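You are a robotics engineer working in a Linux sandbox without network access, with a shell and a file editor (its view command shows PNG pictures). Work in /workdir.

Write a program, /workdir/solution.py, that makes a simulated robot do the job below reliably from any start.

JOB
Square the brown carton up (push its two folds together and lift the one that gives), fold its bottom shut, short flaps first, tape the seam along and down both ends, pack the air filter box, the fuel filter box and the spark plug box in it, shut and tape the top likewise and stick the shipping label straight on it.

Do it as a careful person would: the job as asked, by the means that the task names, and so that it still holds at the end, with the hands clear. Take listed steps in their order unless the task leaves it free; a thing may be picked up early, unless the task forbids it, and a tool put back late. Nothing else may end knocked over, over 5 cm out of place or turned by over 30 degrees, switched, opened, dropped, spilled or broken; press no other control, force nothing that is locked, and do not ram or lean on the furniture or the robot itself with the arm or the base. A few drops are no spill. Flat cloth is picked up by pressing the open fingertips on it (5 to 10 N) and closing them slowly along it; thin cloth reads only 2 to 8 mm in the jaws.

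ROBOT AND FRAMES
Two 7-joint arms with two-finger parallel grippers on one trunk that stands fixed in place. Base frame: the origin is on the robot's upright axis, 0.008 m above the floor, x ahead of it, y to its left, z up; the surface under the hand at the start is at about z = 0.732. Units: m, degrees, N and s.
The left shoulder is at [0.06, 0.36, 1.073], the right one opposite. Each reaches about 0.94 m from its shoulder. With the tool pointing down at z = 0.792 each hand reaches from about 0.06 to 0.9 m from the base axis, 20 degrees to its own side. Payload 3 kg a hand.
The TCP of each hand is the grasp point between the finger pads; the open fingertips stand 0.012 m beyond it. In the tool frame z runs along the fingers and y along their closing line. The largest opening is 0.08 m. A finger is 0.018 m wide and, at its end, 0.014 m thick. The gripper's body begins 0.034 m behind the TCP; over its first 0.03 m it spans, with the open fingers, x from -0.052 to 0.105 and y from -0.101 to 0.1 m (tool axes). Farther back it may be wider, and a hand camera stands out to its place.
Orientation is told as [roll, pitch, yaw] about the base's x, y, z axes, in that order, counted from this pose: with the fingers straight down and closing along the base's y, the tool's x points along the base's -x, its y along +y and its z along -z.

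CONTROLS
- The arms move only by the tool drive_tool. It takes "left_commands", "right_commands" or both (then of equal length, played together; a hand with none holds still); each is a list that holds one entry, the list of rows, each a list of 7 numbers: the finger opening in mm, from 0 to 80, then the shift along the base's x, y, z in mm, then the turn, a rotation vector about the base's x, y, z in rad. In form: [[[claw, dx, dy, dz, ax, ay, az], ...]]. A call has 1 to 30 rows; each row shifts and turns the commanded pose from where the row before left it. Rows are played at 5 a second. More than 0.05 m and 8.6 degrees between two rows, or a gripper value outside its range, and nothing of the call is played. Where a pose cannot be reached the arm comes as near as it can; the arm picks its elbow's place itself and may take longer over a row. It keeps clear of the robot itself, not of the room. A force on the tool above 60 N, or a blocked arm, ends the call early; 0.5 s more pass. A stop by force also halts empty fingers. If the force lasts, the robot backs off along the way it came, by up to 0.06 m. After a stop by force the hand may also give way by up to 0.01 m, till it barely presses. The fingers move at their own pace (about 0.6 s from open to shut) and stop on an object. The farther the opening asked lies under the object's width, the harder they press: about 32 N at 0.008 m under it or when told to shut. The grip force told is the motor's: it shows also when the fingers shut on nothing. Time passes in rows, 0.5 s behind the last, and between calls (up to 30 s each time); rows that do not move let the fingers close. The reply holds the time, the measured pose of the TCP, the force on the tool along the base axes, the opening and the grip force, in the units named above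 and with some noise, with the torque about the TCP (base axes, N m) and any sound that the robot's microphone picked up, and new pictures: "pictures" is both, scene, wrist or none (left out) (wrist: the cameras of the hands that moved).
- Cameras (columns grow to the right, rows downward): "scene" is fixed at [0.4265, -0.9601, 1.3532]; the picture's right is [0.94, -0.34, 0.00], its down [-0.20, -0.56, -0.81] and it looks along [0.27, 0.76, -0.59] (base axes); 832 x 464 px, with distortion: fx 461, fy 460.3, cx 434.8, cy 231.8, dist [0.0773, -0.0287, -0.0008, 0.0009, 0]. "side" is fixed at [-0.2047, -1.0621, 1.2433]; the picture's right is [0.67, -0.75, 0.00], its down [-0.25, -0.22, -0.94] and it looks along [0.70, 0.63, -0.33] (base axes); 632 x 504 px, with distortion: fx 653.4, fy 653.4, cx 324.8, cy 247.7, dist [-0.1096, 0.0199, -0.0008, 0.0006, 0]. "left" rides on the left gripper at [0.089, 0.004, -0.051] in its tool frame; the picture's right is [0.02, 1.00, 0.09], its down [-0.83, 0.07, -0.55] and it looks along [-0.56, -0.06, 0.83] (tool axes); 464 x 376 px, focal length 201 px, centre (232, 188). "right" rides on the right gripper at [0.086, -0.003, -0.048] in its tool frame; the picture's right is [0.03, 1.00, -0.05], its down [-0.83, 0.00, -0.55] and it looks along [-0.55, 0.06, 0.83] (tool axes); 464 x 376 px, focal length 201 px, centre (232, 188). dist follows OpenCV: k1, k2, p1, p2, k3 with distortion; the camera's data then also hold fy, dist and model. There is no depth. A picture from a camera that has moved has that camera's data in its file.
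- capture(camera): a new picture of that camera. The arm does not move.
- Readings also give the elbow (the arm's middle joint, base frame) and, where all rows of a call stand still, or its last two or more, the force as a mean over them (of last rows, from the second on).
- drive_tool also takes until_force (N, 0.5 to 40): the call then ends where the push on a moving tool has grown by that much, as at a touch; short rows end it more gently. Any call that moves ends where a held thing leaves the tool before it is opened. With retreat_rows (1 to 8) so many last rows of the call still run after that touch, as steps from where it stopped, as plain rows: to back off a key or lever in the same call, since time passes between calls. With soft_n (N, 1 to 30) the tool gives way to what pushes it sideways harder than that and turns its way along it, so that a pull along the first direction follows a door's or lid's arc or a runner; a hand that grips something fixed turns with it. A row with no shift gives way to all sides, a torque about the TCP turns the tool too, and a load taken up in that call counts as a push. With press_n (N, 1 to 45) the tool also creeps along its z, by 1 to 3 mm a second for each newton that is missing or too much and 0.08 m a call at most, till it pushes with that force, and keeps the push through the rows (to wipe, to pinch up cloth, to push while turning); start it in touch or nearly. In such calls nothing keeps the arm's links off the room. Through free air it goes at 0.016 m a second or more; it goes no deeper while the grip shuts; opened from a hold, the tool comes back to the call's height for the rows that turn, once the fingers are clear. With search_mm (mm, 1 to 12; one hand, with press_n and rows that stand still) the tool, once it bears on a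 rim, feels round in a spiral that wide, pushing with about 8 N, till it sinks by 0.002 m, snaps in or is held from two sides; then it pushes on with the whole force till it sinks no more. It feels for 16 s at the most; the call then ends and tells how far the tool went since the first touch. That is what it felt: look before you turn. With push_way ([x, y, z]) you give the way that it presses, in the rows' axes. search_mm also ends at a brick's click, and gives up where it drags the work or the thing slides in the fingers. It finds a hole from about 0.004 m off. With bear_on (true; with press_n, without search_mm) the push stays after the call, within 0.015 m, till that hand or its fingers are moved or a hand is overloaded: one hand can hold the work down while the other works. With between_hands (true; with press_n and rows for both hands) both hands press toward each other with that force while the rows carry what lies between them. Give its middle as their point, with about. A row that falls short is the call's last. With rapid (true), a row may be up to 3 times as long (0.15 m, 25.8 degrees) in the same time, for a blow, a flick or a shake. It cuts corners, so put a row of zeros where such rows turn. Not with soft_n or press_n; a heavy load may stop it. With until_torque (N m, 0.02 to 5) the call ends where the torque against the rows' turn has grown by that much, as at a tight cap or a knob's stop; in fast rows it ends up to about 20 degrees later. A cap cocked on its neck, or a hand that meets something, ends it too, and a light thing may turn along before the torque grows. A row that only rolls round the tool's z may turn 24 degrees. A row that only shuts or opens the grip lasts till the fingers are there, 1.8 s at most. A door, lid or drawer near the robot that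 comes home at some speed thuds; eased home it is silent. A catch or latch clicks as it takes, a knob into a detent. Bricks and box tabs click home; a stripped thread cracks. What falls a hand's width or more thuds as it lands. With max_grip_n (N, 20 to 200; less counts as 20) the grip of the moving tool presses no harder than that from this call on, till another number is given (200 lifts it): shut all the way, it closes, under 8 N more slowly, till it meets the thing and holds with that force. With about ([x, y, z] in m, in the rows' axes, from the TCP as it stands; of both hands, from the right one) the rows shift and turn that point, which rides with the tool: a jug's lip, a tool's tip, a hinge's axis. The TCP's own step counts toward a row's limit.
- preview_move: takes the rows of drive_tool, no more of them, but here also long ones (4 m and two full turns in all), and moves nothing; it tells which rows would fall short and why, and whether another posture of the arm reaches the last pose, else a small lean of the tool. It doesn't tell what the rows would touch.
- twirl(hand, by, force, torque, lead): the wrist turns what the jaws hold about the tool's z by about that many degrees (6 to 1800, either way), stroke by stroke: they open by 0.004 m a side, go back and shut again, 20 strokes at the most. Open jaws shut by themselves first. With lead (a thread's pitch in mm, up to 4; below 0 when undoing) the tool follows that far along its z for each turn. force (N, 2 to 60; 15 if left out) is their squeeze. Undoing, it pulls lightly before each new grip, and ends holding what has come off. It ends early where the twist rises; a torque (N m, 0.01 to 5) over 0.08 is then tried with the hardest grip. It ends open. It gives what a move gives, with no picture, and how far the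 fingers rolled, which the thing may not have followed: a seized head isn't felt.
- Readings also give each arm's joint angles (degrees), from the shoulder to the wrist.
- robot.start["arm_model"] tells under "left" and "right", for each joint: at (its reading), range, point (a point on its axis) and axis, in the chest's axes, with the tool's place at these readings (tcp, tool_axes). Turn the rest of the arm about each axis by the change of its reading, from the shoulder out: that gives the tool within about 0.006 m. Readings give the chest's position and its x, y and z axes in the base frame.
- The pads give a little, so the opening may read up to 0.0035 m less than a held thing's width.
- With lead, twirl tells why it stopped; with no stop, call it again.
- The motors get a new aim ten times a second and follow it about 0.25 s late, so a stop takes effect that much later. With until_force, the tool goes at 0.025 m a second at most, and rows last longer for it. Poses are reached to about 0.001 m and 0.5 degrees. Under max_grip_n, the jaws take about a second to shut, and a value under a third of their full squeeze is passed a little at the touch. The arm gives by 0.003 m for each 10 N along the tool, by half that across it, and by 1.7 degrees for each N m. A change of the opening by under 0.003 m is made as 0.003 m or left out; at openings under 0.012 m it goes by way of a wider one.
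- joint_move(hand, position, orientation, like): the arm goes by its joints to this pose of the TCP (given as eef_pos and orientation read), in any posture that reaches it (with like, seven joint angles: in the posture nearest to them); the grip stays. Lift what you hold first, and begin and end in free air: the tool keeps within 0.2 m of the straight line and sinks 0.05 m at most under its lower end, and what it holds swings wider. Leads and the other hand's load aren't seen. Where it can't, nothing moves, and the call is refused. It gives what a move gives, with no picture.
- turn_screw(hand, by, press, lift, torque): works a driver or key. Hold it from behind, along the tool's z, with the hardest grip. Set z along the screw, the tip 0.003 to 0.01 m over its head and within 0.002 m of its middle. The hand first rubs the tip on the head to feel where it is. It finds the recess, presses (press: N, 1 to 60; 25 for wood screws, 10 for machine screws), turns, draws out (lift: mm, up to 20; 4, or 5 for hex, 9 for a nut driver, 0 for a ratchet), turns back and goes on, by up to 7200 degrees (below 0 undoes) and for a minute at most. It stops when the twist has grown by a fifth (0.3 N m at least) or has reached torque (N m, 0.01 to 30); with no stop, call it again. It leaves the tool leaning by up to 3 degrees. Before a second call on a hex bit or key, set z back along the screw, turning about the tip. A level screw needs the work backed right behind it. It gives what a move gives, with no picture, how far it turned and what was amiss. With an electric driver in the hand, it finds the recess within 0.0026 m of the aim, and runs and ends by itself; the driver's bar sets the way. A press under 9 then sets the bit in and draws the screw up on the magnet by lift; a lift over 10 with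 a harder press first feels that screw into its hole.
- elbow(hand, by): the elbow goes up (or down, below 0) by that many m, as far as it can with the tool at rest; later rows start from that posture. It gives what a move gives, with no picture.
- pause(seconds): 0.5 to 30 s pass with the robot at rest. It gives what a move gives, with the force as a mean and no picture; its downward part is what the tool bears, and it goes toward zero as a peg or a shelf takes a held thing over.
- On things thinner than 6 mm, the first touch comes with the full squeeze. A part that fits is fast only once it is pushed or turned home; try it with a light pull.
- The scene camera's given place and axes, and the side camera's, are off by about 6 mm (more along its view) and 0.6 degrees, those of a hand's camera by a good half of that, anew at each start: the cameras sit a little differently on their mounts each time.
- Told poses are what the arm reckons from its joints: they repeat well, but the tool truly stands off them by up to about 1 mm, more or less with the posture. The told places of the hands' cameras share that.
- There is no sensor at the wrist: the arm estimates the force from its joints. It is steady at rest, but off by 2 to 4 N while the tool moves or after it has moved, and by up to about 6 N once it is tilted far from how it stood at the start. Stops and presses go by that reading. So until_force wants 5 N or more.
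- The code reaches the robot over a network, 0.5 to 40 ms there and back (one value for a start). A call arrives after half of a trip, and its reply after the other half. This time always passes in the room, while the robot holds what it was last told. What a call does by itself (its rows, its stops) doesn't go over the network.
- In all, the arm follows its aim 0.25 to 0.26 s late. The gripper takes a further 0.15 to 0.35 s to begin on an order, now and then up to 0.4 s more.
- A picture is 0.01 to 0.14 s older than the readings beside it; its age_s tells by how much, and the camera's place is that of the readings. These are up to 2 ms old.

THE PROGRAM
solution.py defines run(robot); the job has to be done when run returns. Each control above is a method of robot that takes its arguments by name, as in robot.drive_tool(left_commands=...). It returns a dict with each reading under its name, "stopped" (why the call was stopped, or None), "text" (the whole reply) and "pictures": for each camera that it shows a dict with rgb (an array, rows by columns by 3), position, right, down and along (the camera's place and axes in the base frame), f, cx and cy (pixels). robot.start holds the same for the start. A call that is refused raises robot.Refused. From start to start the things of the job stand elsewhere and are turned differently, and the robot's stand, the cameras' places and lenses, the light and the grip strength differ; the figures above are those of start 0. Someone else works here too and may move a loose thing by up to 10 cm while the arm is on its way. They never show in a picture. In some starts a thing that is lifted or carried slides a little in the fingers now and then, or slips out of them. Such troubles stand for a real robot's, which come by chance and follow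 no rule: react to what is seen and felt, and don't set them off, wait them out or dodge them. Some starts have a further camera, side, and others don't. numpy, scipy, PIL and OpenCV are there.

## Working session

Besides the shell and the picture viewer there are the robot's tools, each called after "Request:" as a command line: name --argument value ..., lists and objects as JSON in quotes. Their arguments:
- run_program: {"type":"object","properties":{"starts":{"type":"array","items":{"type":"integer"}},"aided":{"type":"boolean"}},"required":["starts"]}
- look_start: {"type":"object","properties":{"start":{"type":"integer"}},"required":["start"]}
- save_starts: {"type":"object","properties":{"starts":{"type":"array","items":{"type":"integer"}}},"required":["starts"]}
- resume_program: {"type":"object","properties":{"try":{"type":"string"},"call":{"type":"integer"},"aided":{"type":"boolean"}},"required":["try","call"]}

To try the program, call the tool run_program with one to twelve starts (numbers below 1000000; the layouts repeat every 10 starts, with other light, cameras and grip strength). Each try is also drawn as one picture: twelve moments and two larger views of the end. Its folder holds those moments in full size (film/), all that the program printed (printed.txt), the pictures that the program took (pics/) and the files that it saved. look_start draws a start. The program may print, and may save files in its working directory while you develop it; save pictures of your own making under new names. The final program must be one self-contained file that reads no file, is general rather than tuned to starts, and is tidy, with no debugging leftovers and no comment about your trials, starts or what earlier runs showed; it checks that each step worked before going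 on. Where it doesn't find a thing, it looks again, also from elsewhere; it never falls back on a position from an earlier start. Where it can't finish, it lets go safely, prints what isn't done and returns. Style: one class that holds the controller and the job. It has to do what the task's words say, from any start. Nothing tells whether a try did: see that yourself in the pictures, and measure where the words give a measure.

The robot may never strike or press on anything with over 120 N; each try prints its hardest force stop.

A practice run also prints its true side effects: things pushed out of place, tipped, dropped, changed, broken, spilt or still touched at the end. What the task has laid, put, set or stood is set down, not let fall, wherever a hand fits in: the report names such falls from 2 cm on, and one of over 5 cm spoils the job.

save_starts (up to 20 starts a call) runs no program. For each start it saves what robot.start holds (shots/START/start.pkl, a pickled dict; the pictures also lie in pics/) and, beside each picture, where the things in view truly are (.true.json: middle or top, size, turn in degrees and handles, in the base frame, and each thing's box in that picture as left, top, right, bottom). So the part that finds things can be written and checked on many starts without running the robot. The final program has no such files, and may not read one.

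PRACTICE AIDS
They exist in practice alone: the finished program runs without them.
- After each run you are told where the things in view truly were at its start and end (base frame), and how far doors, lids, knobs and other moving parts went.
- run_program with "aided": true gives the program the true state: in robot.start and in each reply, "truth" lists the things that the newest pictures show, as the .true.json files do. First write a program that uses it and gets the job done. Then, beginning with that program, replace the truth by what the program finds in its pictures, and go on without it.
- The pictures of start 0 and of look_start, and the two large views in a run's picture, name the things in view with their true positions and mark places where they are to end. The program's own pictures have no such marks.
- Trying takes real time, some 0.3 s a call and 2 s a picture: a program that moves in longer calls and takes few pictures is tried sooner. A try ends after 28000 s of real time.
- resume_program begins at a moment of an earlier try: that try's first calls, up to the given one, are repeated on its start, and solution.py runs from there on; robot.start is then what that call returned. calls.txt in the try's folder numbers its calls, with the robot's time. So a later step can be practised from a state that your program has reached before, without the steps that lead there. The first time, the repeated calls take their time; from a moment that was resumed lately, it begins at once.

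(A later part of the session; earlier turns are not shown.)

```bash
cd /workdir && cat src/g_handling.py src/d_control.py
```

```text
    # ------------------------------------------------------------ handling

    def touch(self, hand, way, force=6):
        """Moves on till the tool meets something, and returns where it stands then."""
        if not self.nudge(hand, way, step=0.003, until_force=force):
            raise RuntimeError(f'the {hand} hand felt nothing')
        self.nudge(hand, 0.001 * unit(way), hold=1)
        return self.pose(hand)[0]

    def grip_gently(self, hand, width):
        """Shuts the jaws on a light box a little farther each time, till they just hold it.

        They go by whole millimetres from where they stand; easing the order off at once keeps them from pressing on.
        """
        point, target = self.aimed[hand], 1.02 * width
        for _ in range(12):
            self.grip(hand, width + 6)
            target = 1000 * self.gap(hand) - np.ceil(1000 * self.gap(hand) - target + 0.3)
            self.move({hand: [(point[0], point[1] @ turn(Y, 1.15), target), opened(point, target + 1.3)]}, hold=3)
            if self.squeeze(hand) > 2.2:
                return

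    def reach_for(self, name, choose):
        """Sets the open fingers round a thing, by the grip that choose() gives for it as it lies. Returns the hand and the grip."""
        doubted, confirmed = None, False
        for _ in range(8):
            hand, grip = choose()
            planned, stance = within(self.frames[name], grip), self.stances[name]
            self.travel(hand, [opened(self.raised(hand, planned, planned[0][2] + 0.09), 80), planned])
            if not self.locate(name, [self.picture(hand)]) and not confirmed:
                self.find(name)
                confirmed = apart(within(self.frames[name], grip), planned) < 0.01
                continue
            goal = within(self.frames[name], grip)
            if apart(goal, planned) > 0.025 or stance != self.stances[name]:
                continue
            self.move({hand: [shifted(goal, 0.03 * Z)]})
            if self.move({hand: [goal]}, until_force=10):
                raise RuntimeError(f'the fingers met something over the {name}')
            if doubted and apart(doubted, goal) < 0.005 or not self.has_moved(name, self.picture(hand)):
                return hand, grip
            doubted = goal
            self.nudge(hand, 0.05 * Z, slack=0.05)
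        raise RuntimeError(f'the {name} does not stay where it is seen')

    def take(self, name, choose):
        """Grips a thing and lifts it. Returns the hand."""
        hand, grip = self.reach_for(name, choose)
        _, axes, half = self.model(name, self.forms[name])[1][0]
        width = 2000 * np.abs(axes[1]) @ half
        if name in GOODS:
            self.grip_gently(hand, width)
        else:
            self.grip(hand, 0)
        if self.squeeze(hand) < 1 or not 0.6 * width < 1000 * self.gap(hand) < width + 22:
            raise RuntimeError(f'the fingers missed the {name}')
        self.held[hand] = name, settled(grip)
        self.homes.setdefault(name, self.frames[name])
        self.nudge(hand, 0.025 * Z, step=0.01)
        return hand

    def best_grip(self, name, bias):
        """The easiest hand and grip for a thing; a bias adds to the cost of each way to take it."""
        grips = self.grips(name)
        costs = self.grip_costs(grips, self.frames[name], self.obstacles(name)) + [bias(*grip) for grip in grips]
        if costs.min() > IMPOSSIBLE:
            raise RuntimeError(f'the {name} cannot be got at')
        return grips[costs.argmin()][:2]

    def put(self, hand, frame):
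        """Sets what a hand holds down on the table."""
        name, grip = self.held[hand]
        goal = opened(within(frame, self.release(name, hand, grip, frame)[1]), self.aimed[hand][2])
        self.travel(hand, [shifted(goal, 0.03 * Z), goal])
        self.move({hand: [shifted(goal, -0.001 * Z)]}, step=0.004, until_force=8)
        self.leave(hand, frame)

    def leave(self, hand, frame):
        """Lets go of a thing that has been set down at a place, and looks where it has come to lie."""
        name, grip = self.held[hand]
        self.let_go(hand, 80 if self.stances[name] else grip[2])
        self.note(name, frame)
        away = shifted(self.aimed[hand], 0.015 * Z - 0.025 * self.aimed[hand][1][:, 2])
        self.move({hand: [away, opened(self.raised(hand, away, away[0][2] + 0.05), 80)]}, hold=1)
        self.find(name, [self.picture(hand)])

    def let_go(self, hand, opening):
        del self.held[hand]
        self.grip(hand, opening)

    def drag(self, name, goal, presses, force):
        """Slides a thing toward a place, unless it has been moved meanwhile: under the fingertips, or with no force before them."""
        now = self.frames[name]
        costs = sum(self.grip_costs(presses, frame, self.obstacles(name)) for frame in (now, goal))
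        if min(costs, default=np.inf) > IMPOSSIBLE:
            raise RuntimeError(f'the {name} cannot be got at')
        hand, press, _ = presses[costs.argmin()]
        self.find(name, [self.view_from(hand, within(now, press)[0] + 0.26 * Z, within(now, press)[0])])
        if apart(now, self.frames[name]) > 0.03:
            return False
        path = [within(blend(self.frames[name], goal, share), press) for share in np.linspace(0, 1 if force else 1 + 0.01 / apart(now, goal), 6)]
        self.travel(hand, [shifted(path[0], 0.025 * Z)] + path)
        depth = self.touch(hand, -0.04 * Z, min(force, 10))[2] - path[0][0][2] - force / STIFFNESS if force else 0
        self.move({hand: [shifted(point, depth * Z) for point in path]}, step=0.005, swing=2, until_force=force + 20)
        self.nudge(hand, 0.04 * Z, step=0.01)
        self.note(name, goal)
        self.find(name, [self.view_from(hand, path[-1][0] + 0.26 * Z, path[-1][0])])
        if apart(self.frames[name], goal) > 0.5 * apart(now, goal):
            self.clinging.add(name)
        return True

    def draw_near(self, name):
        """Slides a thing to where it can be gripped. A box that clings more to the table than to the fingers is pushed."""
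        box = self.model(name, self.forms[name])[2][0]
        if name == 'gun':
            self.drag(name, *self.handy_place(name, lambda way: gun_presses(self.stances[name])), 18)
        elif name in self.clinging:
            self.drag(name, *self.handy_place(name, lambda way: box_pushes(box, way)), 0)
        else:
            self.drag(name, *self.handy_place(name, lambda way: box_presses(box, way)), 5)

    def relocate(self, name, frame):
        def bias(hand, grip, _):
            return self.release(name, hand, grip, frame)[0]

        self.put(self.take(name, lambda: self.best_grip(name, bias)), frame)

    def flip_gun(self):
        """Turns the upturned gun over, at a place with room for that, in a loose grip that lets it swing."""
        now, work = self.frames['gun'], flipping_work()

        def reluctance(place):
            frame = level_frame(*place, self.table)
            room = clearance(self.burden(frame, *work)[1], self.obstacles('gun'))
            return apart(now, frame) + 0.3 * (apart(now, frame) > 0.001) + (max(0.03 - room, 0) / 0.015) ** 2

        self.boxes['gun'] = []
        places = itertools.product((0.6, 0.7, 0.8), np.arange(-0.75, -0.2, 0.1), range(0, 360, 30))
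        place = self.best_place_for(work, [place_of(now), *places], reluctance)
        self.note('gun', now)
        if apart(now, place) > 0.001:
            self.relocate('gun', place)
        path = flipping_path()
        self.take('gun', lambda: ('right', opened(path[0], 60)))
        self.move(placed(self.frames['gun'], {'right': path[1:]}), step=0.015, swing=5, max_grip_n=20, slack=0.04)
        self.stances['gun'] = 0
        self.leave('right', within(self.frames['gun'], ((path[0][0] + path[-1][0]) * X, turn(Z, 180))))

    def park(self, name, tolerance=0.8):
        """Sees to it that a thing lies flat, out of the way and handy."""
        for _ in range(6):
            now = self.frames[name]
            hard = self.handiness(name, now)
            if hard > 1.5 and self.middle and not self.in_carton(now[0]) and clearance(np.r_[now[0], 0.15], self.boxes['carton']) < 0:
                self.bring_carton(self.place_clear_of(name))
                hard = self.handiness(name, now)
            if hard > 3 if name == 'gun' else hard > tolerance and not self.in_carton(now[0]):
                self.draw_near(name)
            elif name == 'gun' and self.stances[name] == UPSIDE_DOWN:
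                self.flip_gun()
            else:
                awkward = self.awkwardness(name, now)
                better = self.parking_place(name) if awkward > tolerance or self.stances[name] else now
                if not self.stances[name] and self.awkwardness(name, better) > awkward - 0.4:
                    return
                self.relocate(name, better)

    def clear_away(self, name):
        self.find(name)
        self.park(name)

    def back_off(self):
        """Draws the hands back and up. A box or the gun is put back, or else lowered till it rests on something."""
        for hand in HANDS:
            with contextlib.suppress(RuntimeError):
                if self.squeeze(hand) > 1 and hand not in self.held:
                    self.grip(hand, min(1000 * self.gap(hand) + 20, 80))
                self.nudge(hand, 0.02 * Z - 0.04 * self.aimed[hand][1][:, 2], step=0.015)
        for hand in [hand for hand, (name, _) in self.held.items() if name != 'label']:
            with contextlib.suppress(RuntimeError):
                self.put(hand, self.frames[self.held[hand][0]])
            if hand in self.held:
                with contextlib.suppress(RuntimeError):
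                    self.nudge(hand, (self.table - self.aimed[hand][0][2]) * Z, until_force=7)
            if hand in self.held:
                self.let_go(hand, 70)

    def attempt(self, step, *arguments, tries=4):
        """Each step begins by looking, so one that fails is begun again."""
        for left in reversed(range(tries)):
            try:
                return step(*arguments)
            except RuntimeError as trouble:
                print(f'{step.__name__}: {trouble}')
                self.back_off()
                if not left:
                    raise RuntimeError(trouble) from None


class CartonPacker:
    """The controller and the job. A step that fails raises RuntimeError."""

    def __init__(self, robot):
        self.robot = robot
        self.reading = robot.start
        self.heard = ''
        self.aimed = {hand: (*self.pose(hand), 80) for hand in HANDS}
        self.mount = {hand: within(inverse(self.pose(hand)), camera_pose(robot.start['pictures'][hand])) for hand in HANDS}
        self.camera_error = {hand: np.zeros(6) for hand in HANDS}
        self.balance = {}
        self.held = {}
        self.table = 0.74
        self.table_edges = []
        self.frames, self.boxes, self.homes = {}, {}, {}
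        self.forms = {'carton': [FLAT_ANGLE], 'gun': [], 'feeder': [], 'label': [], 'board': [], **{name: [1] for name in GOODS}}
        self.stances = dict.fromkeys(self.forms, 0)
        self.middle = 0
        self.flaws = []
        self.clinging = set()
        self.squaring_place = self.work_place = self.gun_rest = self.swept = None

    # ------------------------------------------------------------ readings

    def call(self, control, **arguments):
        try:
            reply = getattr(self.robot, control)(**arguments)
        except self.robot.Refused as refusal:
            raise RuntimeError(f'{control} was refused: {refusal}') from None
        if 'left_eef_pos' in reply:
            self.reading = reply
        self.heard += ' '.join(line for line in reply['text'].splitlines() if 'heard' in line)
        return reply

    def pose(self, hand):
        turned = Rotation.from_euler('xyz', self.reading[hand + '_orientation'], degrees=True)
        return np.array(self.reading[hand + '_eef_pos']), turned.as_matrix() @ TOOL_DOWN

    def joints(self, hand):
        return np.radians(self.reading[hand + '_joint angles'])

    def force(self, hand):
        return np.array(self.reading[hand + '_ft_force'])

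    def squeeze(self, hand):
        return self.reading[hand + '_grasp_force']

    def gap(self, hand):
        return self.reading[hand + '_finger_gap']

    # ------------------------------------------------------------ motion

    def move(self, paths, step=0.04, swing=8.0, hold=0, slack=0.014, **options):
        """Takes the hands through their waypoints together. Returns whether a guard stopped them."""
        rows = {hand: [] for hand in paths}
        aimed = dict(self.aimed)
        for i in range(max(map(len, paths.values()))):
            goals = {hand: path[min(i, len(path) - 1)] for hand, path in paths.items()}
            legs = {hand: (goal[0] - aimed[hand][0], rotvec(goal[1] @ aimed[hand][1].T)) for hand, goal in goals.items()}
            count = int(np.ceil(max(max(np.linalg.norm(shift) / step, np.degrees(np.linalg.norm(spin)) / swing, 1)
                                    for shift, spin in legs.values()) - 1e-6))
            for hand, (shift, spin) in legs.items():
                aimed[hand] = (*goals[hand], aimed[hand][2])[:3]
                rows[hand] += [np.r_[aimed[hand][2], shift * 1000 / count, spin / count].tolist()] * count
        for hand in paths:
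            rows[hand] += [[float(aimed[hand][2])] + [0.0] * 6] * hold
        self.aimed = aimed
        for first in range(0, len(rows[hand]), 30):
            reply = self.call('drive_tool', **{h + '_commands': [rows[h][first:first + 30]] for h in paths}, **options)
            why = reply['stopped']
            for hand in HANDS:
                if why or hand + ' hand out of reach' in reply['text']:
                    self.aimed = {**self.aimed, hand: (*self.pose(hand), aimed[hand][2])}
            if why and 'left the tool' in why or any(self.squeeze(hand) < 0.4 for hand in self.held):
                self.lose_load()
                raise RuntimeError('it slipped out of the fingers')
            if why and 'until_force' in options and 'limit' not in why:
                return True
            if why:
                raise RuntimeError(why.split(' (the readings')[0])
        for hand in paths:
            if apart(self.aimed[hand], aimed[hand]) > slack:
                raise RuntimeError(f'the {hand} hand fell short of its aim')
        return False

    def lose_load(self):
        """What was held is taken to lie under the hand until it is found again."""
        for hand, (name, grip) in self.held.items():
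            self.note(name, self.resting(name, place_of(within(self.pose(hand), inverse(grip)))))
        self.held = {}

    def nudge(self, hand, by, **options):
        return self.move({hand: [shifted(self.aimed[hand], by)]}, **options)

    def grip(self, hand, opening, force=200):
        self.move({hand: [opened(self.aimed[hand], opening)]}, hold=2, max_grip_n=force)

    def obstacles(self, *left_out):
        return [box for name, boxes in self.boxes.items() if name not in left_out for box in boxes]

    def arm(self, hand, joints):
        """The spheres of an arm with what it holds, for each row of joints."""
        load = ()
        if hand in self.held:
            name, grip = self.held[hand]
            load = np.vstack([filled(within(inverse(grip), box)) for box in self.model(name, self.forms[name])[2]])
        return arm_spheres(hand, joints, self.aimed[hand][2], load)

    def arm_now(self, hand):
        return self.arm(hand, self.joints(hand)[None])[0]

    def raised(self, hand, pose, level):
        """The pose lifted to a level, and drawn toward the shoulder as far as reach asks."""
        if level <= pose[0][2]:
            return pose
        lifted = shifted(pose, (level - pose[0][2]) * Z)
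        choices = [shifted(lifted, unit((SHOULDER[hand] - pose[0]) * LEVEL) * d) for d in np.arange(0, 0.14, 0.01)]
        joints, strain = easiest(hand, choices)
        return choices[np.argmax(np.isfinite(strain) & (joints[:, 3] > JOINT_LOW[3] + 0.2))]

    def route(self, hand, path):
        """The lowest way to the start of a path that is clear, or else the clearest, and its distance from the other arm."""
        now, other = self.joints(hand), self.arm_now(OTHER[hand])
        obstacles = self.obstacles(*[name for name, _ in self.held.values()])
        wound = (now[6] - np.clip(now[6], JOINT_LOW[6] + 0.6, JOINT_HIGH[6] - 0.6)) * (hand not in self.held)
        start = within(self.aimed[hand], (0 * X, joint_turn(SIDE[hand] * wound, 2), self.aimed[hand][2]))

        def way(leave, arrive):
            up, over = self.raised(hand, start, leave), self.raised(hand, path[0], arrive)
            begin = now if leave <= self.aimed[hand][0][2] else first_posture(hand, [up], now, other, 10)
            joints = np.linspace(begin, first_posture(hand, [over] + path, now, other), 25)
            spheres, (places, axes) = self.arm(hand, joints), arm_frames(hand, joints)[1]
            if hand in self.held:
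                sag = (np.linspace(up[0], over[0], 25) - places) * Z
                places, spheres[..., :3] = places + sag, spheres[..., :3] + sag[:, None]
            distance = separation(np.vstack([*spheres, spheres[-1] + np.r_[path[0][0] - over[0], 0]]), other)
            room = min(clearance(spheres, obstacles), (spheres[..., 2] - spheres[..., 3]).min() - self.table + 0.01)
            return min(room, 0.025) + min(distance, 0.025), distance, up, list(zip(places, axes))[3:-1:3] + [over], joints[-1]

        levels, ways = self.table + np.r_[0, np.arange(0.12, 0.5, 0.04)], []
        for level in levels:
            ways.append(way(level, level))
            if ways[-1][0] == 0.05:
                break
        top = np.argmax([merit for merit, *_ in ways])
        lower = (way(*ends) for low in levels[:top] for ends in ((levels[top], low), (low, levels[top])) if hand in self.held)
        return next((choice for choice in lower if choice[0] >= ways[top][0]), ways[top])[1:]

    def travel(self, hand, path, beside=False):
        """Goes through free air to the start of a path. The other arm makes way, unless it is at work."""
        path = [(*path[i], self.aimed[hand][2])[:3] for i in np.unique(np.linspace(0, len(path) - 1, 5).astype(int))]
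        distance, up, across, posture = self.route(hand, path)
        joints, strain = easiest(hand, path)
        ahead = self.arm(hand, joints[np.isfinite(strain)]).reshape(-1, 4)
        for aside in () if beside or OTHER[hand] in self.held else (0.42, 0.7):
            if distance < 0.05 or len(ahead) and separation(ahead, self.arm_now(OTHER[hand])) < 0.05:
                self.retire(OTHER[hand], aside)
                distance, up, across, posture = self.route(hand, path)
        if up[0][2] > self.aimed[hand][0][2] + 0.001:
            self.move({hand: [up]}, slack=0.06)
        if hand in self.held or apart(up, across[-1]) < 0.05 or not self.swing_to(hand, across[-1], posture):
            if distance < 0:
                raise RuntimeError('the arms are in each other\'s way')
            self.move({hand: across if apart(up, across[-1]) > 0.05 else across[-1:]}, step=0.025, slack=0.04)
        if apart(self.aimed[hand], path[0]) > 0.0001 or self.aimed[hand][2] != path[0][2]:
            self.move({hand: [opened(self.aimed[hand], path[0][2]), path[0]]})

    def swing_to(self, hand, pose, posture):
        angles = Rotation.from_matrix(pose[1] @ TOOL_DOWN).as_euler('xyz', degrees=True)
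        try:
            reply = self.call('joint_move', hand=hand, position=pose[0].tolist(), orientation=angles.tolist(),
                              like=np.degrees(posture).tolist())
        except RuntimeError:
            return False
        self.aimed[hand] = opened(self.pose(hand) if reply['stopped'] else pose, self.aimed[hand][2])
        if reply['stopped']:
            raise RuntimeError(reply['stopped'])
        return True

    def travel_both(self, paths):
        self.travel('left', paths['left'])
        self.travel('right', paths['right'], beside=True)
        self.confirm_carton()

    def retire(self, hand, aside=0.42):
        self.travel(hand, [(np.array([0.45, aside * SIDE[hand], 1.04]), TOOL_DOWN, 80)], beside=True)
```

```bash
cd /workdir && sed -n 1,260p src/h_job.py
```

```text
    # ------------------------------------------------------------ the job

    def survey(self):
        views = self.balance_colours(self.overview())
        self.find_all(views)
        spot = next(self.free_places(np.array([0.6, -0.1, self.table]), 0.045))
        hand = 'left' if spot[1] > 0 else 'right'
        probes = [(hand, (TIP * Z, turn(Z, yaw) @ TOOL_DOWN, 15), 0) for yaw in range(-90, 90, 30)]
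        probe = probes[self.grip_costs(probes, (spot, np.eye(3)), self.obstacles()).argmin()][1]
        self.travel(hand, [shifted(probe, spot + 0.03 * Z)])
        self.table = self.touch(hand, -0.06 * Z)[2] - TIP
        self.nudge(hand, 0.06 * Z)
        self.find('carton', views)
        self.calibrate_cameras()
        self.find_all(self.overview())

    def make_room(self):
        self.choose_places()
        for name in sorted(('gun', *GOODS), key=lambda name: self.handiness(name, self.frames[name])):
            if self.awkwardness(name, self.frames[name]) > 0.8:
                self.attempt(self.clear_away, name)

    def slide_carton(self):
        """Draws or pushes the flat carton to where both arms reach its folds."""
        work = squaring_work()
        presses = [(hand, pressing(x * X + 3 * CARD * Z, 90, lean, 80), abs(x - WIDTH / 2) * 5 + lean / 100)
                   for hand in HANDS for x in (0.035, WIDTH / 2, 0.115) for lean in (0, 20)]
        for _ in range(7):
            now, goal, force = self.frames['carton'], self.squaring_place, 8
            if apart(now, goal) < 0.03 and self.burden(now, *work)[0] < self.burden(goal, *work)[0] + 0.4:
                return
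            if 'carton' in self.clinging:
                shift = (within(goal, FLAT_CARTON)[0] - within(now, FLAT_CARTON)[0]) @ now[1]
                most = shift * np.eye(3)[np.abs(shift).argmax()]
                goal, presses, force = shifted(goal, now[1] @ (most - shift)), box_pushes(FLAT_CARTON, unit(most), 80), 0
            if not self.drag('carton', goal, presses, force):
                self.make_room()

    def square_up(self):
        self.find('carton')
        if self.forms['carton'][0] < 6 and apart(self.frames['carton'], self.squaring_place) > 0.03:
            self.make_room()
            self.slide_carton()
        angle = self.forms['carton'][0]
        paths = placed(self.frames['carton'], raising_paths(min(angle, 89)))
        outward = {hand: -SIDE[hand] * self.frames['carton'][1] @ X for hand in HANDS}
        self.travel_both({hand: [shifted(path[0], 0.008 * outward[hand] + 0.06 * Z)] + path for hand, path in paths.items()})
        self.move({hand: [shifted(path[0], 0.008 * outward[hand] + 0.008 * Z)] for hand, path in paths.items()})
        for hand in HANDS if angle < 6 else ['left']:
            lowest = min((self.aimed[hand][1] @ [x, 0, TIP])[2] for x in (-TIP_HALF, TIP_HALF))
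            error = self.touch(hand, -0.025 * Z)[2] + lowest - self.table
            paths[hand] = [shifted(point, error * Z) for point in paths[hand]]
            self.nudge(hand, 0.005 * Z)
        self.move({hand: path[:3] for hand, path in paths.items()}, step=0.003, hold=1)
        self.move({hand: path[2:] for hand, path in paths.items()}, step=0.014, hold=1)
        self.move({'left': [shifted(paths['left'][-1], out * outward['left'] + up * Z) for out, up in ((0.015, 0.015), (0.06, 0.16), (0.2, 0.24))]})
        beyond = [at_lifted_fold(a, 0, 0.006 * sin(a)) for a in (*range(95, 131, 5), 133)]
        self.move(placed(self.frames['carton'], {'right': beyond}), step=0.02)
        self.call('pause', seconds=30)
        self.move(placed(self.frames['carton'], {'right': [at_lifted_fold(a, 0, 0.004) for a in (*range(130, 94, -5), 92)]}), step=0.02, hold=1)
        self.nudge('right', 0.06 * Z, step=0.01)
        self.note('carton', self.frames['carton'], [88])
        self.find('carton')
        if abs(self.forms['carton'][0] - 90) > 7:
            raise RuntimeError('the carton has not stayed square')

    def clamp_carton(self, axis, half, begin, rolls, height, goal, end):
        """Clamps the carton between the hands at a point, rolls them from one angle to another, and sets that point down in a goal frame."""
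        frame = self.frames['carton']
        start = placed(frame, clamping_paths(axis, half, [(begin, rolls[0], gap) for gap in (0.03, 0.012, -0.008)]))
        turning = joined(*[placed(blend(frame, goal, share), clamping_paths(axis, half, [
            ((begin + (end - begin) * share) * LEVEL + height * Z, np.interp(share, (0, 1), rolls), -0.008)])) for share in np.linspace(0, 1, 21)])
        finish = placed(goal, clamping_paths(axis, half, [(end + 0.0005 * Z, rolls[1], gap) for gap in (-0.008, 0.012, 0.03)]))
        self.travel_both(joined(start, turning, finish))
        free = {hand: self.force(hand) for hand in HANDS}
        self.move(start, step=0.006, hold=2)
        if sum((free[hand] - self.force(hand)) @ frame[1] @ axis * SIDE[hand] for hand in HANDS) < 10:
            raise RuntimeError('the hands do not feel the carton between them')
        self.move(turning, step=0.014)
        self.move(finish, step=0.007)

    def stand_on_flaps(self):
        """Stands the tube up with its bottom flaps on top."""
        if not self.middle:
            angle = self.forms['carton'][0]
            goal = within(self.work_place, (0 * X, turn(Z, -QUARTER_TURN)))
            self.clamp_carton(X, ON_END, WIDTH / 2 * cos(angle) * X + ON_SIDE * Z, (20, -70), 0.17, goal, ON_FLAPS * Z)
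            self.middle = ON_FLAPS
            self.note('carton', goal, [angle, 0, 0, 0, 0])
        self.find('carton')

    def carry_carton(self, goal, angle):
        """Takes the carton by its long flaps to a place, and sets its walls to an angle on the way."""
        frame, (now, *flaps) = self.frames['carton'], self.forms['carton']
        skew = WIDTH / 2 * (cos(now) - cos(angle))

        def pinch(share, rise, opening):
            paths = pinching_paths(self.middle, flaps[::2], rise, opening)
            return placed(blend(frame, goal, share), {hand: [shifted(path[0], -SIDE[hand] * skew * share * X)] for hand, path in paths.items()})

        carrying = joined(*[pinch(share, 0.003, 0) for share in np.linspace(0, 1, 20)])
        self.travel_both(joined(pinch(0, 0.04, 40), carrying))
        if self.move(pinch(0, 0, 40), until_force=8):
            raise RuntimeError('a finger came down on a flap')
        self.move(pinch(0, 0, 0), hold=2, max_grip_n=20)
        if min(map(self.gap, HANDS)) < 0.001:
            raise RuntimeError('the fingers missed a flap')
        self.move(carrying, hold=2)
        for rise, opening in ((0, 0), (0, 40), (0.04, 40)):
            self.move(pinch(1, rise, opening), hold=1)
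        self.note('carton', goal, [angle, *flaps])
        self.find('carton')

    def shift_carton(self, goal):
        point = max(self.middle, 0.08) * Z
        self.clamp_carton(-Y, ON_SIDE, point, (0, 0), point[2] + 0.008, goal, point)
        self.note('carton', goal)
        self.find('carton')

    def bring_carton(self, goal):
        """Sees to it that the standing carton is at a place: by its long flaps while they are open, or else by its walls."""
        for _ in range(4):
            if apart(self.frames['carton'], goal) < 0.025:
                return
            if max(self.forms['carton'][1::2]) < 20:
                self.carry_carton(goal, self.forms['carton'][0])
            else:
                self.shift_carton(goal)

    def turn_lengthwise(self):
        """Turns the tube to its place and trues its corners."""
        for _ in range(4):
            if apart(self.frames['carton'], self.work_place) > 0.012 or abs(self.forms['carton'][0] - 90) > 1.2:
                self.carry_carton(self.work_place, 90)

    def work_flaps(self, make_paths, *legs, dwell=0):
        """Takes both hands to the first stage of some work on two flaps and through its legs, resting before the last."""
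        paths = [placed(self.frames['carton'], make_paths(self.middle, stages)) for stages in legs]
        self.travel_both(joined(*paths))
        for leg in paths[:-1]:
            if self.move(leg, until_force=24):
                raise RuntimeError('a flap does not give')
        self.call('pause', seconds=dwell)
        self.move(paths[-1], step=0.012, slack=0.03)

    def spread_long_flaps(self):
        """Bends the long flaps outward, so that the hands get in between them."""
        self.bring_carton(self.work_place)
        angle, *flaps = self.forms['carton']
        if max(flaps[::2]) > -35:
            inside = -0.014 - FLAP * sin(max(*flaps[::2], 0))
            self.work_flaps(long_flap_paths, [(inside, 0.095, 20), (inside, 0.05, 20)] + [pulling_out(a) for a in range(0, 91, 10)],
                            [pulling_out(a) for a in range(80, 29, -10)] + [(0.03, 0.13, 20)], dwell=20)
            self.note('carton', self.frames['carton'], [angle, -50, flaps[1], -50, flaps[3]])
            self.find('carton')
            if max(self.forms['carton'][1::2]) > -35:
                raise RuntimeError('a long flap has not stayed out')

    def fold_short_flaps(self):
        """Bends the short flaps far enough in for them to spring back to level."""
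        self.spread_long_flaps()
        angle, *flaps = self.forms['carton']
        first = min(*flaps[1::2], 60)
        fold = [(a, np.interp(a, (0, 90), (0.05, 0.03)), 0) for a in np.linspace(first, 155, 17)]
        self.work_flaps(short_flap_paths, [(first, 0.1, 0.01), (first, 0.05, 0.01)] + fold,
                        [(a, 0.03, 0) for a in range(145, 69, -10)] + [(20, 0.1, 0)], dwell=30)
        self.note('carton', self.frames['carton'], [angle, flaps[0], 90, flaps[2], 90])
        self.find('carton')
        if min(self.forms['carton'][2::2]) < 78:
            raise RuntimeError('a short flap has not stayed down')

    def fold_long_flaps(self):
        self.bring_carton(self.work_place)
        angle, *flaps = self.forms['carton']
        fold = [pushing_in(a) for a in np.linspace(min(flaps[::2]) - 12, 98, 16)]
        self.work_flaps(long_flap_paths, [(fold[0][0] + 0.03, 0.09, 45), (fold[0][0] + 0.02, *fold[0][1:])] + fold,
                        [pushing_in(a) for a in range(90, 29, -10)] + [(0.05, 0.12, 30)], dwell=25)
        self.note('carton', self.frames['carton'], [angle, 50, 90, 50, 90])
        self.find('carton')
        if min(self.forms['carton'][1::2]) < 38:
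            raise RuntimeError('a long flap has not stayed in')

    def view_carton(self, hand, eye, target, body=None):
        """A view whose places are told from the middle of the lid."""
        origin, axes = shifted(self.frames['carton'], (self.middle + LID) * Z)
        return self.view_from(hand, origin + axes @ eye, origin + axes @ target, None if body is None else axes @ body)

    def gun_path(self, *stages):
        grip = opened(self.held['right'][1], 0)
        return placed(self.frames['carton'], {'right': [within(gun_at(self.middle, *stage), grip) for stage in stages]})

    def lid_path(self, *stages):
        return placed(self.frames['carton'], {'left': [on_lid(self.middle, *stage) for stage in stages]})

    def fetch_gun(self):
        self.clear_away('gun')
        self.bring_carton(self.work_place)
        self.gun_rest = self.frames['gun']
        self.take('gun', lambda: self.best_grip('gun', lambda hand, grip, reluctance: np.inf if reluctance else 0))
        self.travel('right', self.gun_path((0.15, 0.075, 96), (0.15, -0.05, 96), (-0.05, 0, 40), (-0.122, -0.045, 40))['right'])
        self.find('carton', [self.view_carton('left', eye, -0.06 * Z) for eye in ((-0.12, 0.2, 0.16), (-0.24, 0.02, 0.15))])
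        if apart(self.frames['carton'], self.work_place) > 0.035:
            raise RuntimeError('the carton has been moved')
        self.check_gun_grip([self.view_carton('left', (-0.1, 0.01, 0.2), (0.15, 0, 0.11), Z)])

    def press_roller(self, stage, axis, give):
        """Presses the roller on, along x (axis 0) or down (1), till the arm or the grip gives and the tape is heard. Returns where it bears."""
        stage, lid, gap = list(stage), shifted(self.frames['carton'], (self.middle + LID) * Z), self.gap('right')
        for left in reversed(range(7)):
            stage[axis] += give
            self.move(self.gun_path(stage), step=0.004, hold=1)
            gun = within(inverse(lid), within(self.pose('right'), inverse(self.held['right'][1])))
            reached = (gun[0] + gun[1] @ GUN_ROLLER)[2 * axis]
            if 'rip' in self.heard or not left:
                if self.gap('right') > gap + 0.0008:
                    return stage[axis] - give
                if (stage[axis] - reached) / give > 0.55:
                    return reached
            stage[axis] = reached
        raise RuntimeError('the roller has not met the carton')

    def lay_tape(self):
        """Draws tape up the far end, along the seam and down the near end, while the left hand holds the flaps down."""
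        self.travel('left', self.lid_path((-0.08, 0, 0.05))['left'])
        self.move(self.lid_path((-0.08, 0, -0.0127)), step=0.008, hold=1)
        self.note('carton', self.frames['carton'], [self.forms['carton'][0], 90, 90, 90, 90])
        self.confirm_carton()
        self.move(self.gun_path((0.152, 0.04, 96), (0.147, -TAPE_END, 96)))
        self.heard = ''
        far = self.press_roller((ON_END + ROLLER_RADIUS, -TAPE_END, 96), 0, -0.009)
        self.move(self.gun_path(*[(far + x, rise, 96) for x, rise in (
            (-0.01, -TAPE_END), (-0.01, -0.003), (-0.007, 0.006), (-0.01, 0.013), (-0.019, 0.014))]), step=0.005)
        if 'rip' not in self.heard:
            raise RuntimeError('the tape has not taken hold')
        top = self.press_roller((far - 0.024, ROLLER_RADIUS, 96), 1, -0.004)
        self.move(self.gun_path((far - 0.026, top - 0.004, 96), (0.017, top - 0.004, 96)), step=0.005)
        self.move(self.lid_path((-0.08, 0, 0.04), (-0.08, 0.2, 0.05)), step=0.015)
        self.move(self.gun_path(*np.linspace((0.017, top - 0.004, 96), (-0.053, top - 0.007, 40), 25)))
        self.travel('left', self.lid_path((0.04, 0.17, 0.055, 26))['left'])
        self.move(self.lid_path((0.04, 0.05, 0.025, 26)))
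        self.move(self.lid_path((0.04, 0.05, -0.011, 26)), step=0.005, hold=1)
        near = far - 2 * (ON_END + ROLLER_RADIUS)
        self.move(self.gun_path(*[(near + x, top + rise, 40) for x, rise in (
            (0.01, -0.007), (0, -0.004), (-0.009, -0.008), (-0.009, -0.018))]), step=0.004)
        self.heard = ''
        wall = self.press_roller((near, -0.011, 40), 0, 0.008)
        self.move(self.gun_path((wall + 0.008, -0.012, 40), (wall + 0.008, 0.002 - TAPE_END, 40)), step=0.004)
        for slope in range(48, 73, 6):
            if not self.heard.endswith('snap'):
                self.move(self.gun_path((wall, -TAPE_END, slope)), swing=2, hold=2)
        self.move(self.gun_path((near - 0.034, -0.045, 60)), step=0.005)
        self.move(self.lid_path((0.04, 0.05, 0.04, 26), (0, 0.25, 0.06, 26)), step=0.02)

    def lay_gun_down(self, frame):
        if self.held:
            self.put('right', frame)
        else:
            self.find('gun')
        for _ in range(3):
```

```bash
cd /workdir && sed -n 260,480p src/h_job.py
```

```text
        for _ in range(3):
            if self.stances['gun'] or self.handiness('gun', self.frames['gun']) > IMPOSSIBLE:
                self.park('gun')
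            if apart(self.frames['gun'], frame) > 0.03:
                self.relocate('gun', frame)

    def tape_shows(self):
        """Whether the long flaps lie shut and a strip stands out from the card along the seam and down both ends."""
        views = [self.view_carton(hand, (-0.2 * SIDE[hand], 0, 0.11), -0.08 * SIDE[hand] * X) for hand in HANDS]
        self.find('carton', views)
        origin, axes = shifted(self.frames['carton'], (self.middle + LID) * Z)
        for line in [np.linspace(-0.1 * X, 0.1 * X, 21)] + [np.linspace((x, 0, -0.012), (x, 0, -0.04), 8) for x in (-ON_END, ON_END)]:
            points, shows = origin + (line[:, None] + np.outer((-0.04, -0.01, 0.01, 0.04), Y)) @ axes.T, False
            for view in views if line[0, 2] == 0 else [views[int(line[0, 0] > 0)]]:
                tone = sample(cv2.blur(view['tones'], (5, 3)), project(view, points))
                shows |= np.linalg.norm(tone[:, [1, 2]] - tone[:, [0, 3]], axis=-1).min(1) > 0.05
            if shows.mean() < 0.7:
                return False
        return min(self.forms['carton'][1::2]) > 80

    def tape_seam(self):
        self.attempt(self.fetch_gun)
        self.lay_tape()
        self.attempt(self.lay_gun_down, self.gun_rest)
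        if not self.tape_shows():
            raise RuntimeError('the tape does not lie as it should')

    def turn_over(self):
        self.find('carton')
        if self.middle == ON_FLAPS:
            self.bring_carton(self.work_place)
        angle = self.forms['carton'][0]
        for stance, (begin, roll, height, end), middle, form in (
                (ON_FLAPS, (ON_FLAPS * Z, 45, 0.185, ON_END * Z), ON_END, [angle, 90, 90, 90, 90]),
                (ON_END, (ON_END * Z - 0.035 * X, 62, 0.16, (LID + 0.035) * Z), LID, [180 - angle, 0, 0, 0, 0])):
            if self.middle == stance:
                self.clamp_carton(-Y, ON_SIDE, begin, (roll, roll - 90), height, self.work_place, end)
                self.middle = middle
                self.note('carton', self.work_place, form)
                self.find('carton')

    def in_carton_frame(self, name):
        return (corners(self.boxes[name][0]) - self.frames['carton'][0]) @ self.frames['carton'][1]

    def packing_path(self, name, hand, grip):
        under = self.boxes['air filter box'][0][2][2] * 2 if name == 'fuel filter box' else 0.005
        facing = 0 * X, turn(Z, 180 * (grip[1][0, 0] < 0))
        return [within(within(self.frames['carton'], pose), within(facing, opened(grip, self.aimed[hand][2])))
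                for pose in packing_poses(name, hand, 2 * CARD + under)]

    def stowed(self, name):
        """Whether a box lies in the carton, under its rim, clear of the short flaps' swing and of the next box's place."""
        x, _, z = self.in_carton_frame(name).T
        depth = LID + SHORT_CREASE - z
        return (self.in_carton(self.frames[name][0]) and depth.min() > 0 and np.hypot(END_WALL - np.abs(x), depth).min() > FLAP - 0.012
                and (name != 'spark plug box' or x.max() < -0.028))

    def spread_fingers(self, hand, path):
        """Makes room at the end of a path into the carton by opening the empty fingers there."""
        if not self.move({hand: [opened(point, 0) for point in path]}, step=0.01, until_force=9):
            self.move({hand: [opened(path[-1], opening) for opening in (*range(14, 71, 7), 50)]})
        self.move({hand: [opened(path[1], 50), opened(path[0], 80)]}, step=0.015)

    def pack(self, name):
        def bias(hand, grip, reluctance):
            return np.inf if reluctance else easiest(hand, self.packing_path(name, hand, grip))[1].max()

        self.find(name)
        if self.stowed(name) and self.handiness(name, self.frames[name]) > IMPOSSIBLE:
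            return
        if self.stances[name] or not self.in_carton(self.frames[name][0]):
            self.park(name, 1.5)
        self.bring_carton(self.work_place)
        hand = self.take(name, lambda: self.best_grip(name, bias))
        grip = self.held[hand][1]
        self.travel(hand, self.packing_path(name, hand, grip))
        self.find('carton', [self.picture(hand)])
        path = self.packing_path(name, hand, grip)
        self.travel(hand, path)
        if self.move({hand: path}, step=0.01, swing=3, until_force=9) and apart(self.aimed[hand], path[-1]) > 0.012:
            raise RuntimeError(f'the {name} met something on its way in')
        self.let_go(hand, 2000 * self.boxes[name][0][2][1] + 11)
        self.note(name, self.resting(name, place_of(within(self.aimed[hand], inverse(grip)))))
        self.move({hand: [opened(shifted(point, 0.025 * Z), self.aimed[hand][2]) for point in path[:0:-1]]}, step=0.01, swing=4)
        self.move({hand: [opened(path[0], 80)]})
        self.find(name, [self.picture(hand)])
        if name == 'spark plug box' and -0.032 < self.in_carton_frame(name)[:, 0].max() < -0.009:
            self.spread_fingers(hand, self.packing_path('air filter box', hand, grip))
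            self.find(name, [self.picture(hand)])
        if not self.stowed(name):
            raise RuntimeError(f'the {name} does not lie well in the carton')

    def label_place(self):
        return within(self.frames['carton'], LABEL_PLACE)

    def clear_feeder(self):
        """Sets the shut carton aside if it stands where a hand has to go under the label."""
        def gap(place):
            return clearance(filled(within(self.frames['feeder'], PEELING_ROOM)),
                             [within(level_frame(*place, self.table), block((LENGTH, WIDTH, 2 * LID)))])

        self.find('feeder')
        for _ in range(4):
            now = place_of(self.frames['carton'])
            if gap(now) < 0.015:
                goal = self.best_place_for(labelling_work(), [now + y * Y for y in np.arange(-0.2, 0.21, 0.04)],
                                           lambda place: np.linalg.norm((place - now) / (0.5, 0.5, 30)) + (max(0.04 - gap(place), 0) / 0.015) ** 2)
                self.shift_carton(goal)

    def peel_label(self):
        """Takes the label off its feeder by its free end."""
        def cost(choice):
            hand, way = choice
            return max(self.grip_costs([(hand, point, 0) for point in path], frame, self.obstacles(name)).max() for name, frame, path in (
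                ('feeder', self.frames['feeder'], peeling_path(way)), ('carton', self.label_place(), laying_path(way)))) - 0.15 * way * SIDE[hand]

        for _ in range(4):
            hand, way = min(itertools.product(HANDS, (1, -1)), key=cost)
            top = self.frames['feeder'][0] + FEEDER[2] * Z
            self.find('feeder', [self.view_from(hand, top + 0.2 * Z - 0.08 * X, top)])
            planned = self.frames['feeder']
            self.travel(hand, [within(planned, point) for point in peeling_path(way)])
            self.find('feeder', [self.picture(hand)])
            if apart(planned, self.frames['feeder']) < 0.008:
                break
        path = [within(self.frames['feeder'], point) for point in peeling_path(way)]
        if self.move({hand: path[:3]}, until_force=10):
            raise RuntimeError('the fingers met the feeder')
        self.grip(hand, 0, 20)
        self.move({hand: path[3:]}, step=0.006)
        if self.fit('feeder', [self.picture(hand)], place_of(self.frames['feeder']))[0] > 0.7:
            raise RuntimeError('the label is still on its feeder')
        self.held[hand] = 'label', label_grip(0.01 - LABEL[0] / 2, 0, 32, 0, way)

    def pinning_pose(self, hand, place):
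        """The pose on the label's far end that leaves the other arm the most room to draw back."""
        pins = pinning_grips(hand)
        holder = arm_spheres(OTHER[hand], self.joints(OTHER[hand])[None])[0, :-4]
        holder = np.vstack([holder, holder - np.r_[0.08 * place[1][:, 0], 0]])
        joints = easiest(hand, [within(place, pin) for _, pin, _ in pins])[0]
        near = np.maximum(0.08 - separation(arm_spheres(hand, joints)[:, :-4], holder), 0)
        return within(place, pins[np.argmin(self.grip_costs(pins, place, self.obstacles('carton')) + (near / 0.04) ** 2)][1])

    def stick_label(self):
        """Lays the label on the lid, where the other hand pins it while the fingers are peeled off its glue."""
        for hand, (_, grip) in list(self.held.items()):
            other, laying = OTHER[hand], laying_path(np.sign(grip[1][1, 0]))
            self.travel(hand, [within(self.label_place(), point) for point in laying])
            self.find('carton', [self.view_carton(other, (0, -0.22 * SIDE[hand], 0.2), 0 * X)])
            place = self.label_place()
            self.move({hand: [within(place, point) for point in laying]}, step=0.005)
            pin = self.pinning_pose(other, place)
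            over = shifted(pin, 0.045 * Z)
            self.travel(other, [shifted(over, 0.1 * SIDE[other] * Y), over, pin])
            self.move({other: [over]})
            self.move({other: [shifted(pin, -0.004 * Z)]}, step=0.004, hold=1)
            self.let_go(hand, 16)
            self.nudge(hand, place[1] @ [-0.06, 0, 0], step=0.003)
            self.nudge(hand, place[1] @ [-0.08, 0, 0.05], step=0.01, slack=0.1)
            self.move({other: [over]}, step=0.005)
        self.note('label', self.label_place())

    def press_label(self):
        hand = 'left' if self.frames['label'][0][1] > 0 else 'right'
        self.retire(OTHER[hand])
        presses = [within(self.frames['label'], (x * X + (TIP + rise) * Z, TOOL_DOWN, 36)) for x in (0.04, 0, -0.04) for rise in (0.04, -0.007, 0.02)]
        self.travel(hand, presses)
        for i in range(0, len(presses), 3):
            self.move({hand: presses[i:i + 2]}, step=0.006, hold=3)
            self.move({hand: presses[i + 2:i + 3]}, step=0.006)
        views = [self.view_carton(hand, (0, 0.03 * SIDE[hand], 0.24), 0 * X)]
        self.find('carton', views)
        if not self.locate('label', views) or not self.in_carton(self.frames['label'][0]):
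            raise RuntimeError('the label does not show on the lid')
        if abs(wrap(place_of(self.frames['label'])[2] - place_of(self.frames['carton'])[2])) > 8:
            self.flaws.append('sticking the label on straight')

    def tidy_up(self):
        self.lay_gun_down(self.homes['gun'])
        for hand in HANDS:
            self.retire(hand)

    def steps(self):
        return [('finding the things', self.survey),
                ('making room', self.make_room),
                ('drawing the carton near', self.slide_carton),
                ('checking the cameras', self.calibrate_cameras),
                ('squaring the carton up', self.square_up),
                ('standing it bottom up', self.stand_on_flaps),
                ('turning it lengthwise', self.turn_lengthwise),
                ('folding the short bottom flaps', self.fold_short_flaps),
                ('folding the long bottom flaps', self.fold_long_flaps),
                ('taping the bottom', self.tape_seam),
                ('turning the carton over', self.turn_over),
                ('opening its top', self.spread_long_flaps),
                *[('packing the ' + name, self.pack, name) for name in GOODS],
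                ('folding the short top flaps', self.fold_short_flaps),
                ('folding the long top flaps', self.fold_long_flaps),
                ('taping the top', self.tape_seam),
                ('making way to the label', self.clear_feeder),
                ('peeling the label off', self.peel_label),
                ('sticking it on', self.stick_label),
                ('pressing it down', self.press_label),
                ('putting the tape gun back', self.tidy_up)]

    def run(self):
        steps = self.steps()
        for i, (_, *step) in enumerate(steps):
            try:
                self.attempt(*step)
            except RuntimeError:
                self.flaws += [name for name, *_ in steps[i:]]
                break
        print('Not done: ' + ', '.join(self.flaws) if self.flaws else 'The carton is packed, taped and labelled.')


def run(robot):
    CartonPacker(robot).run()
```

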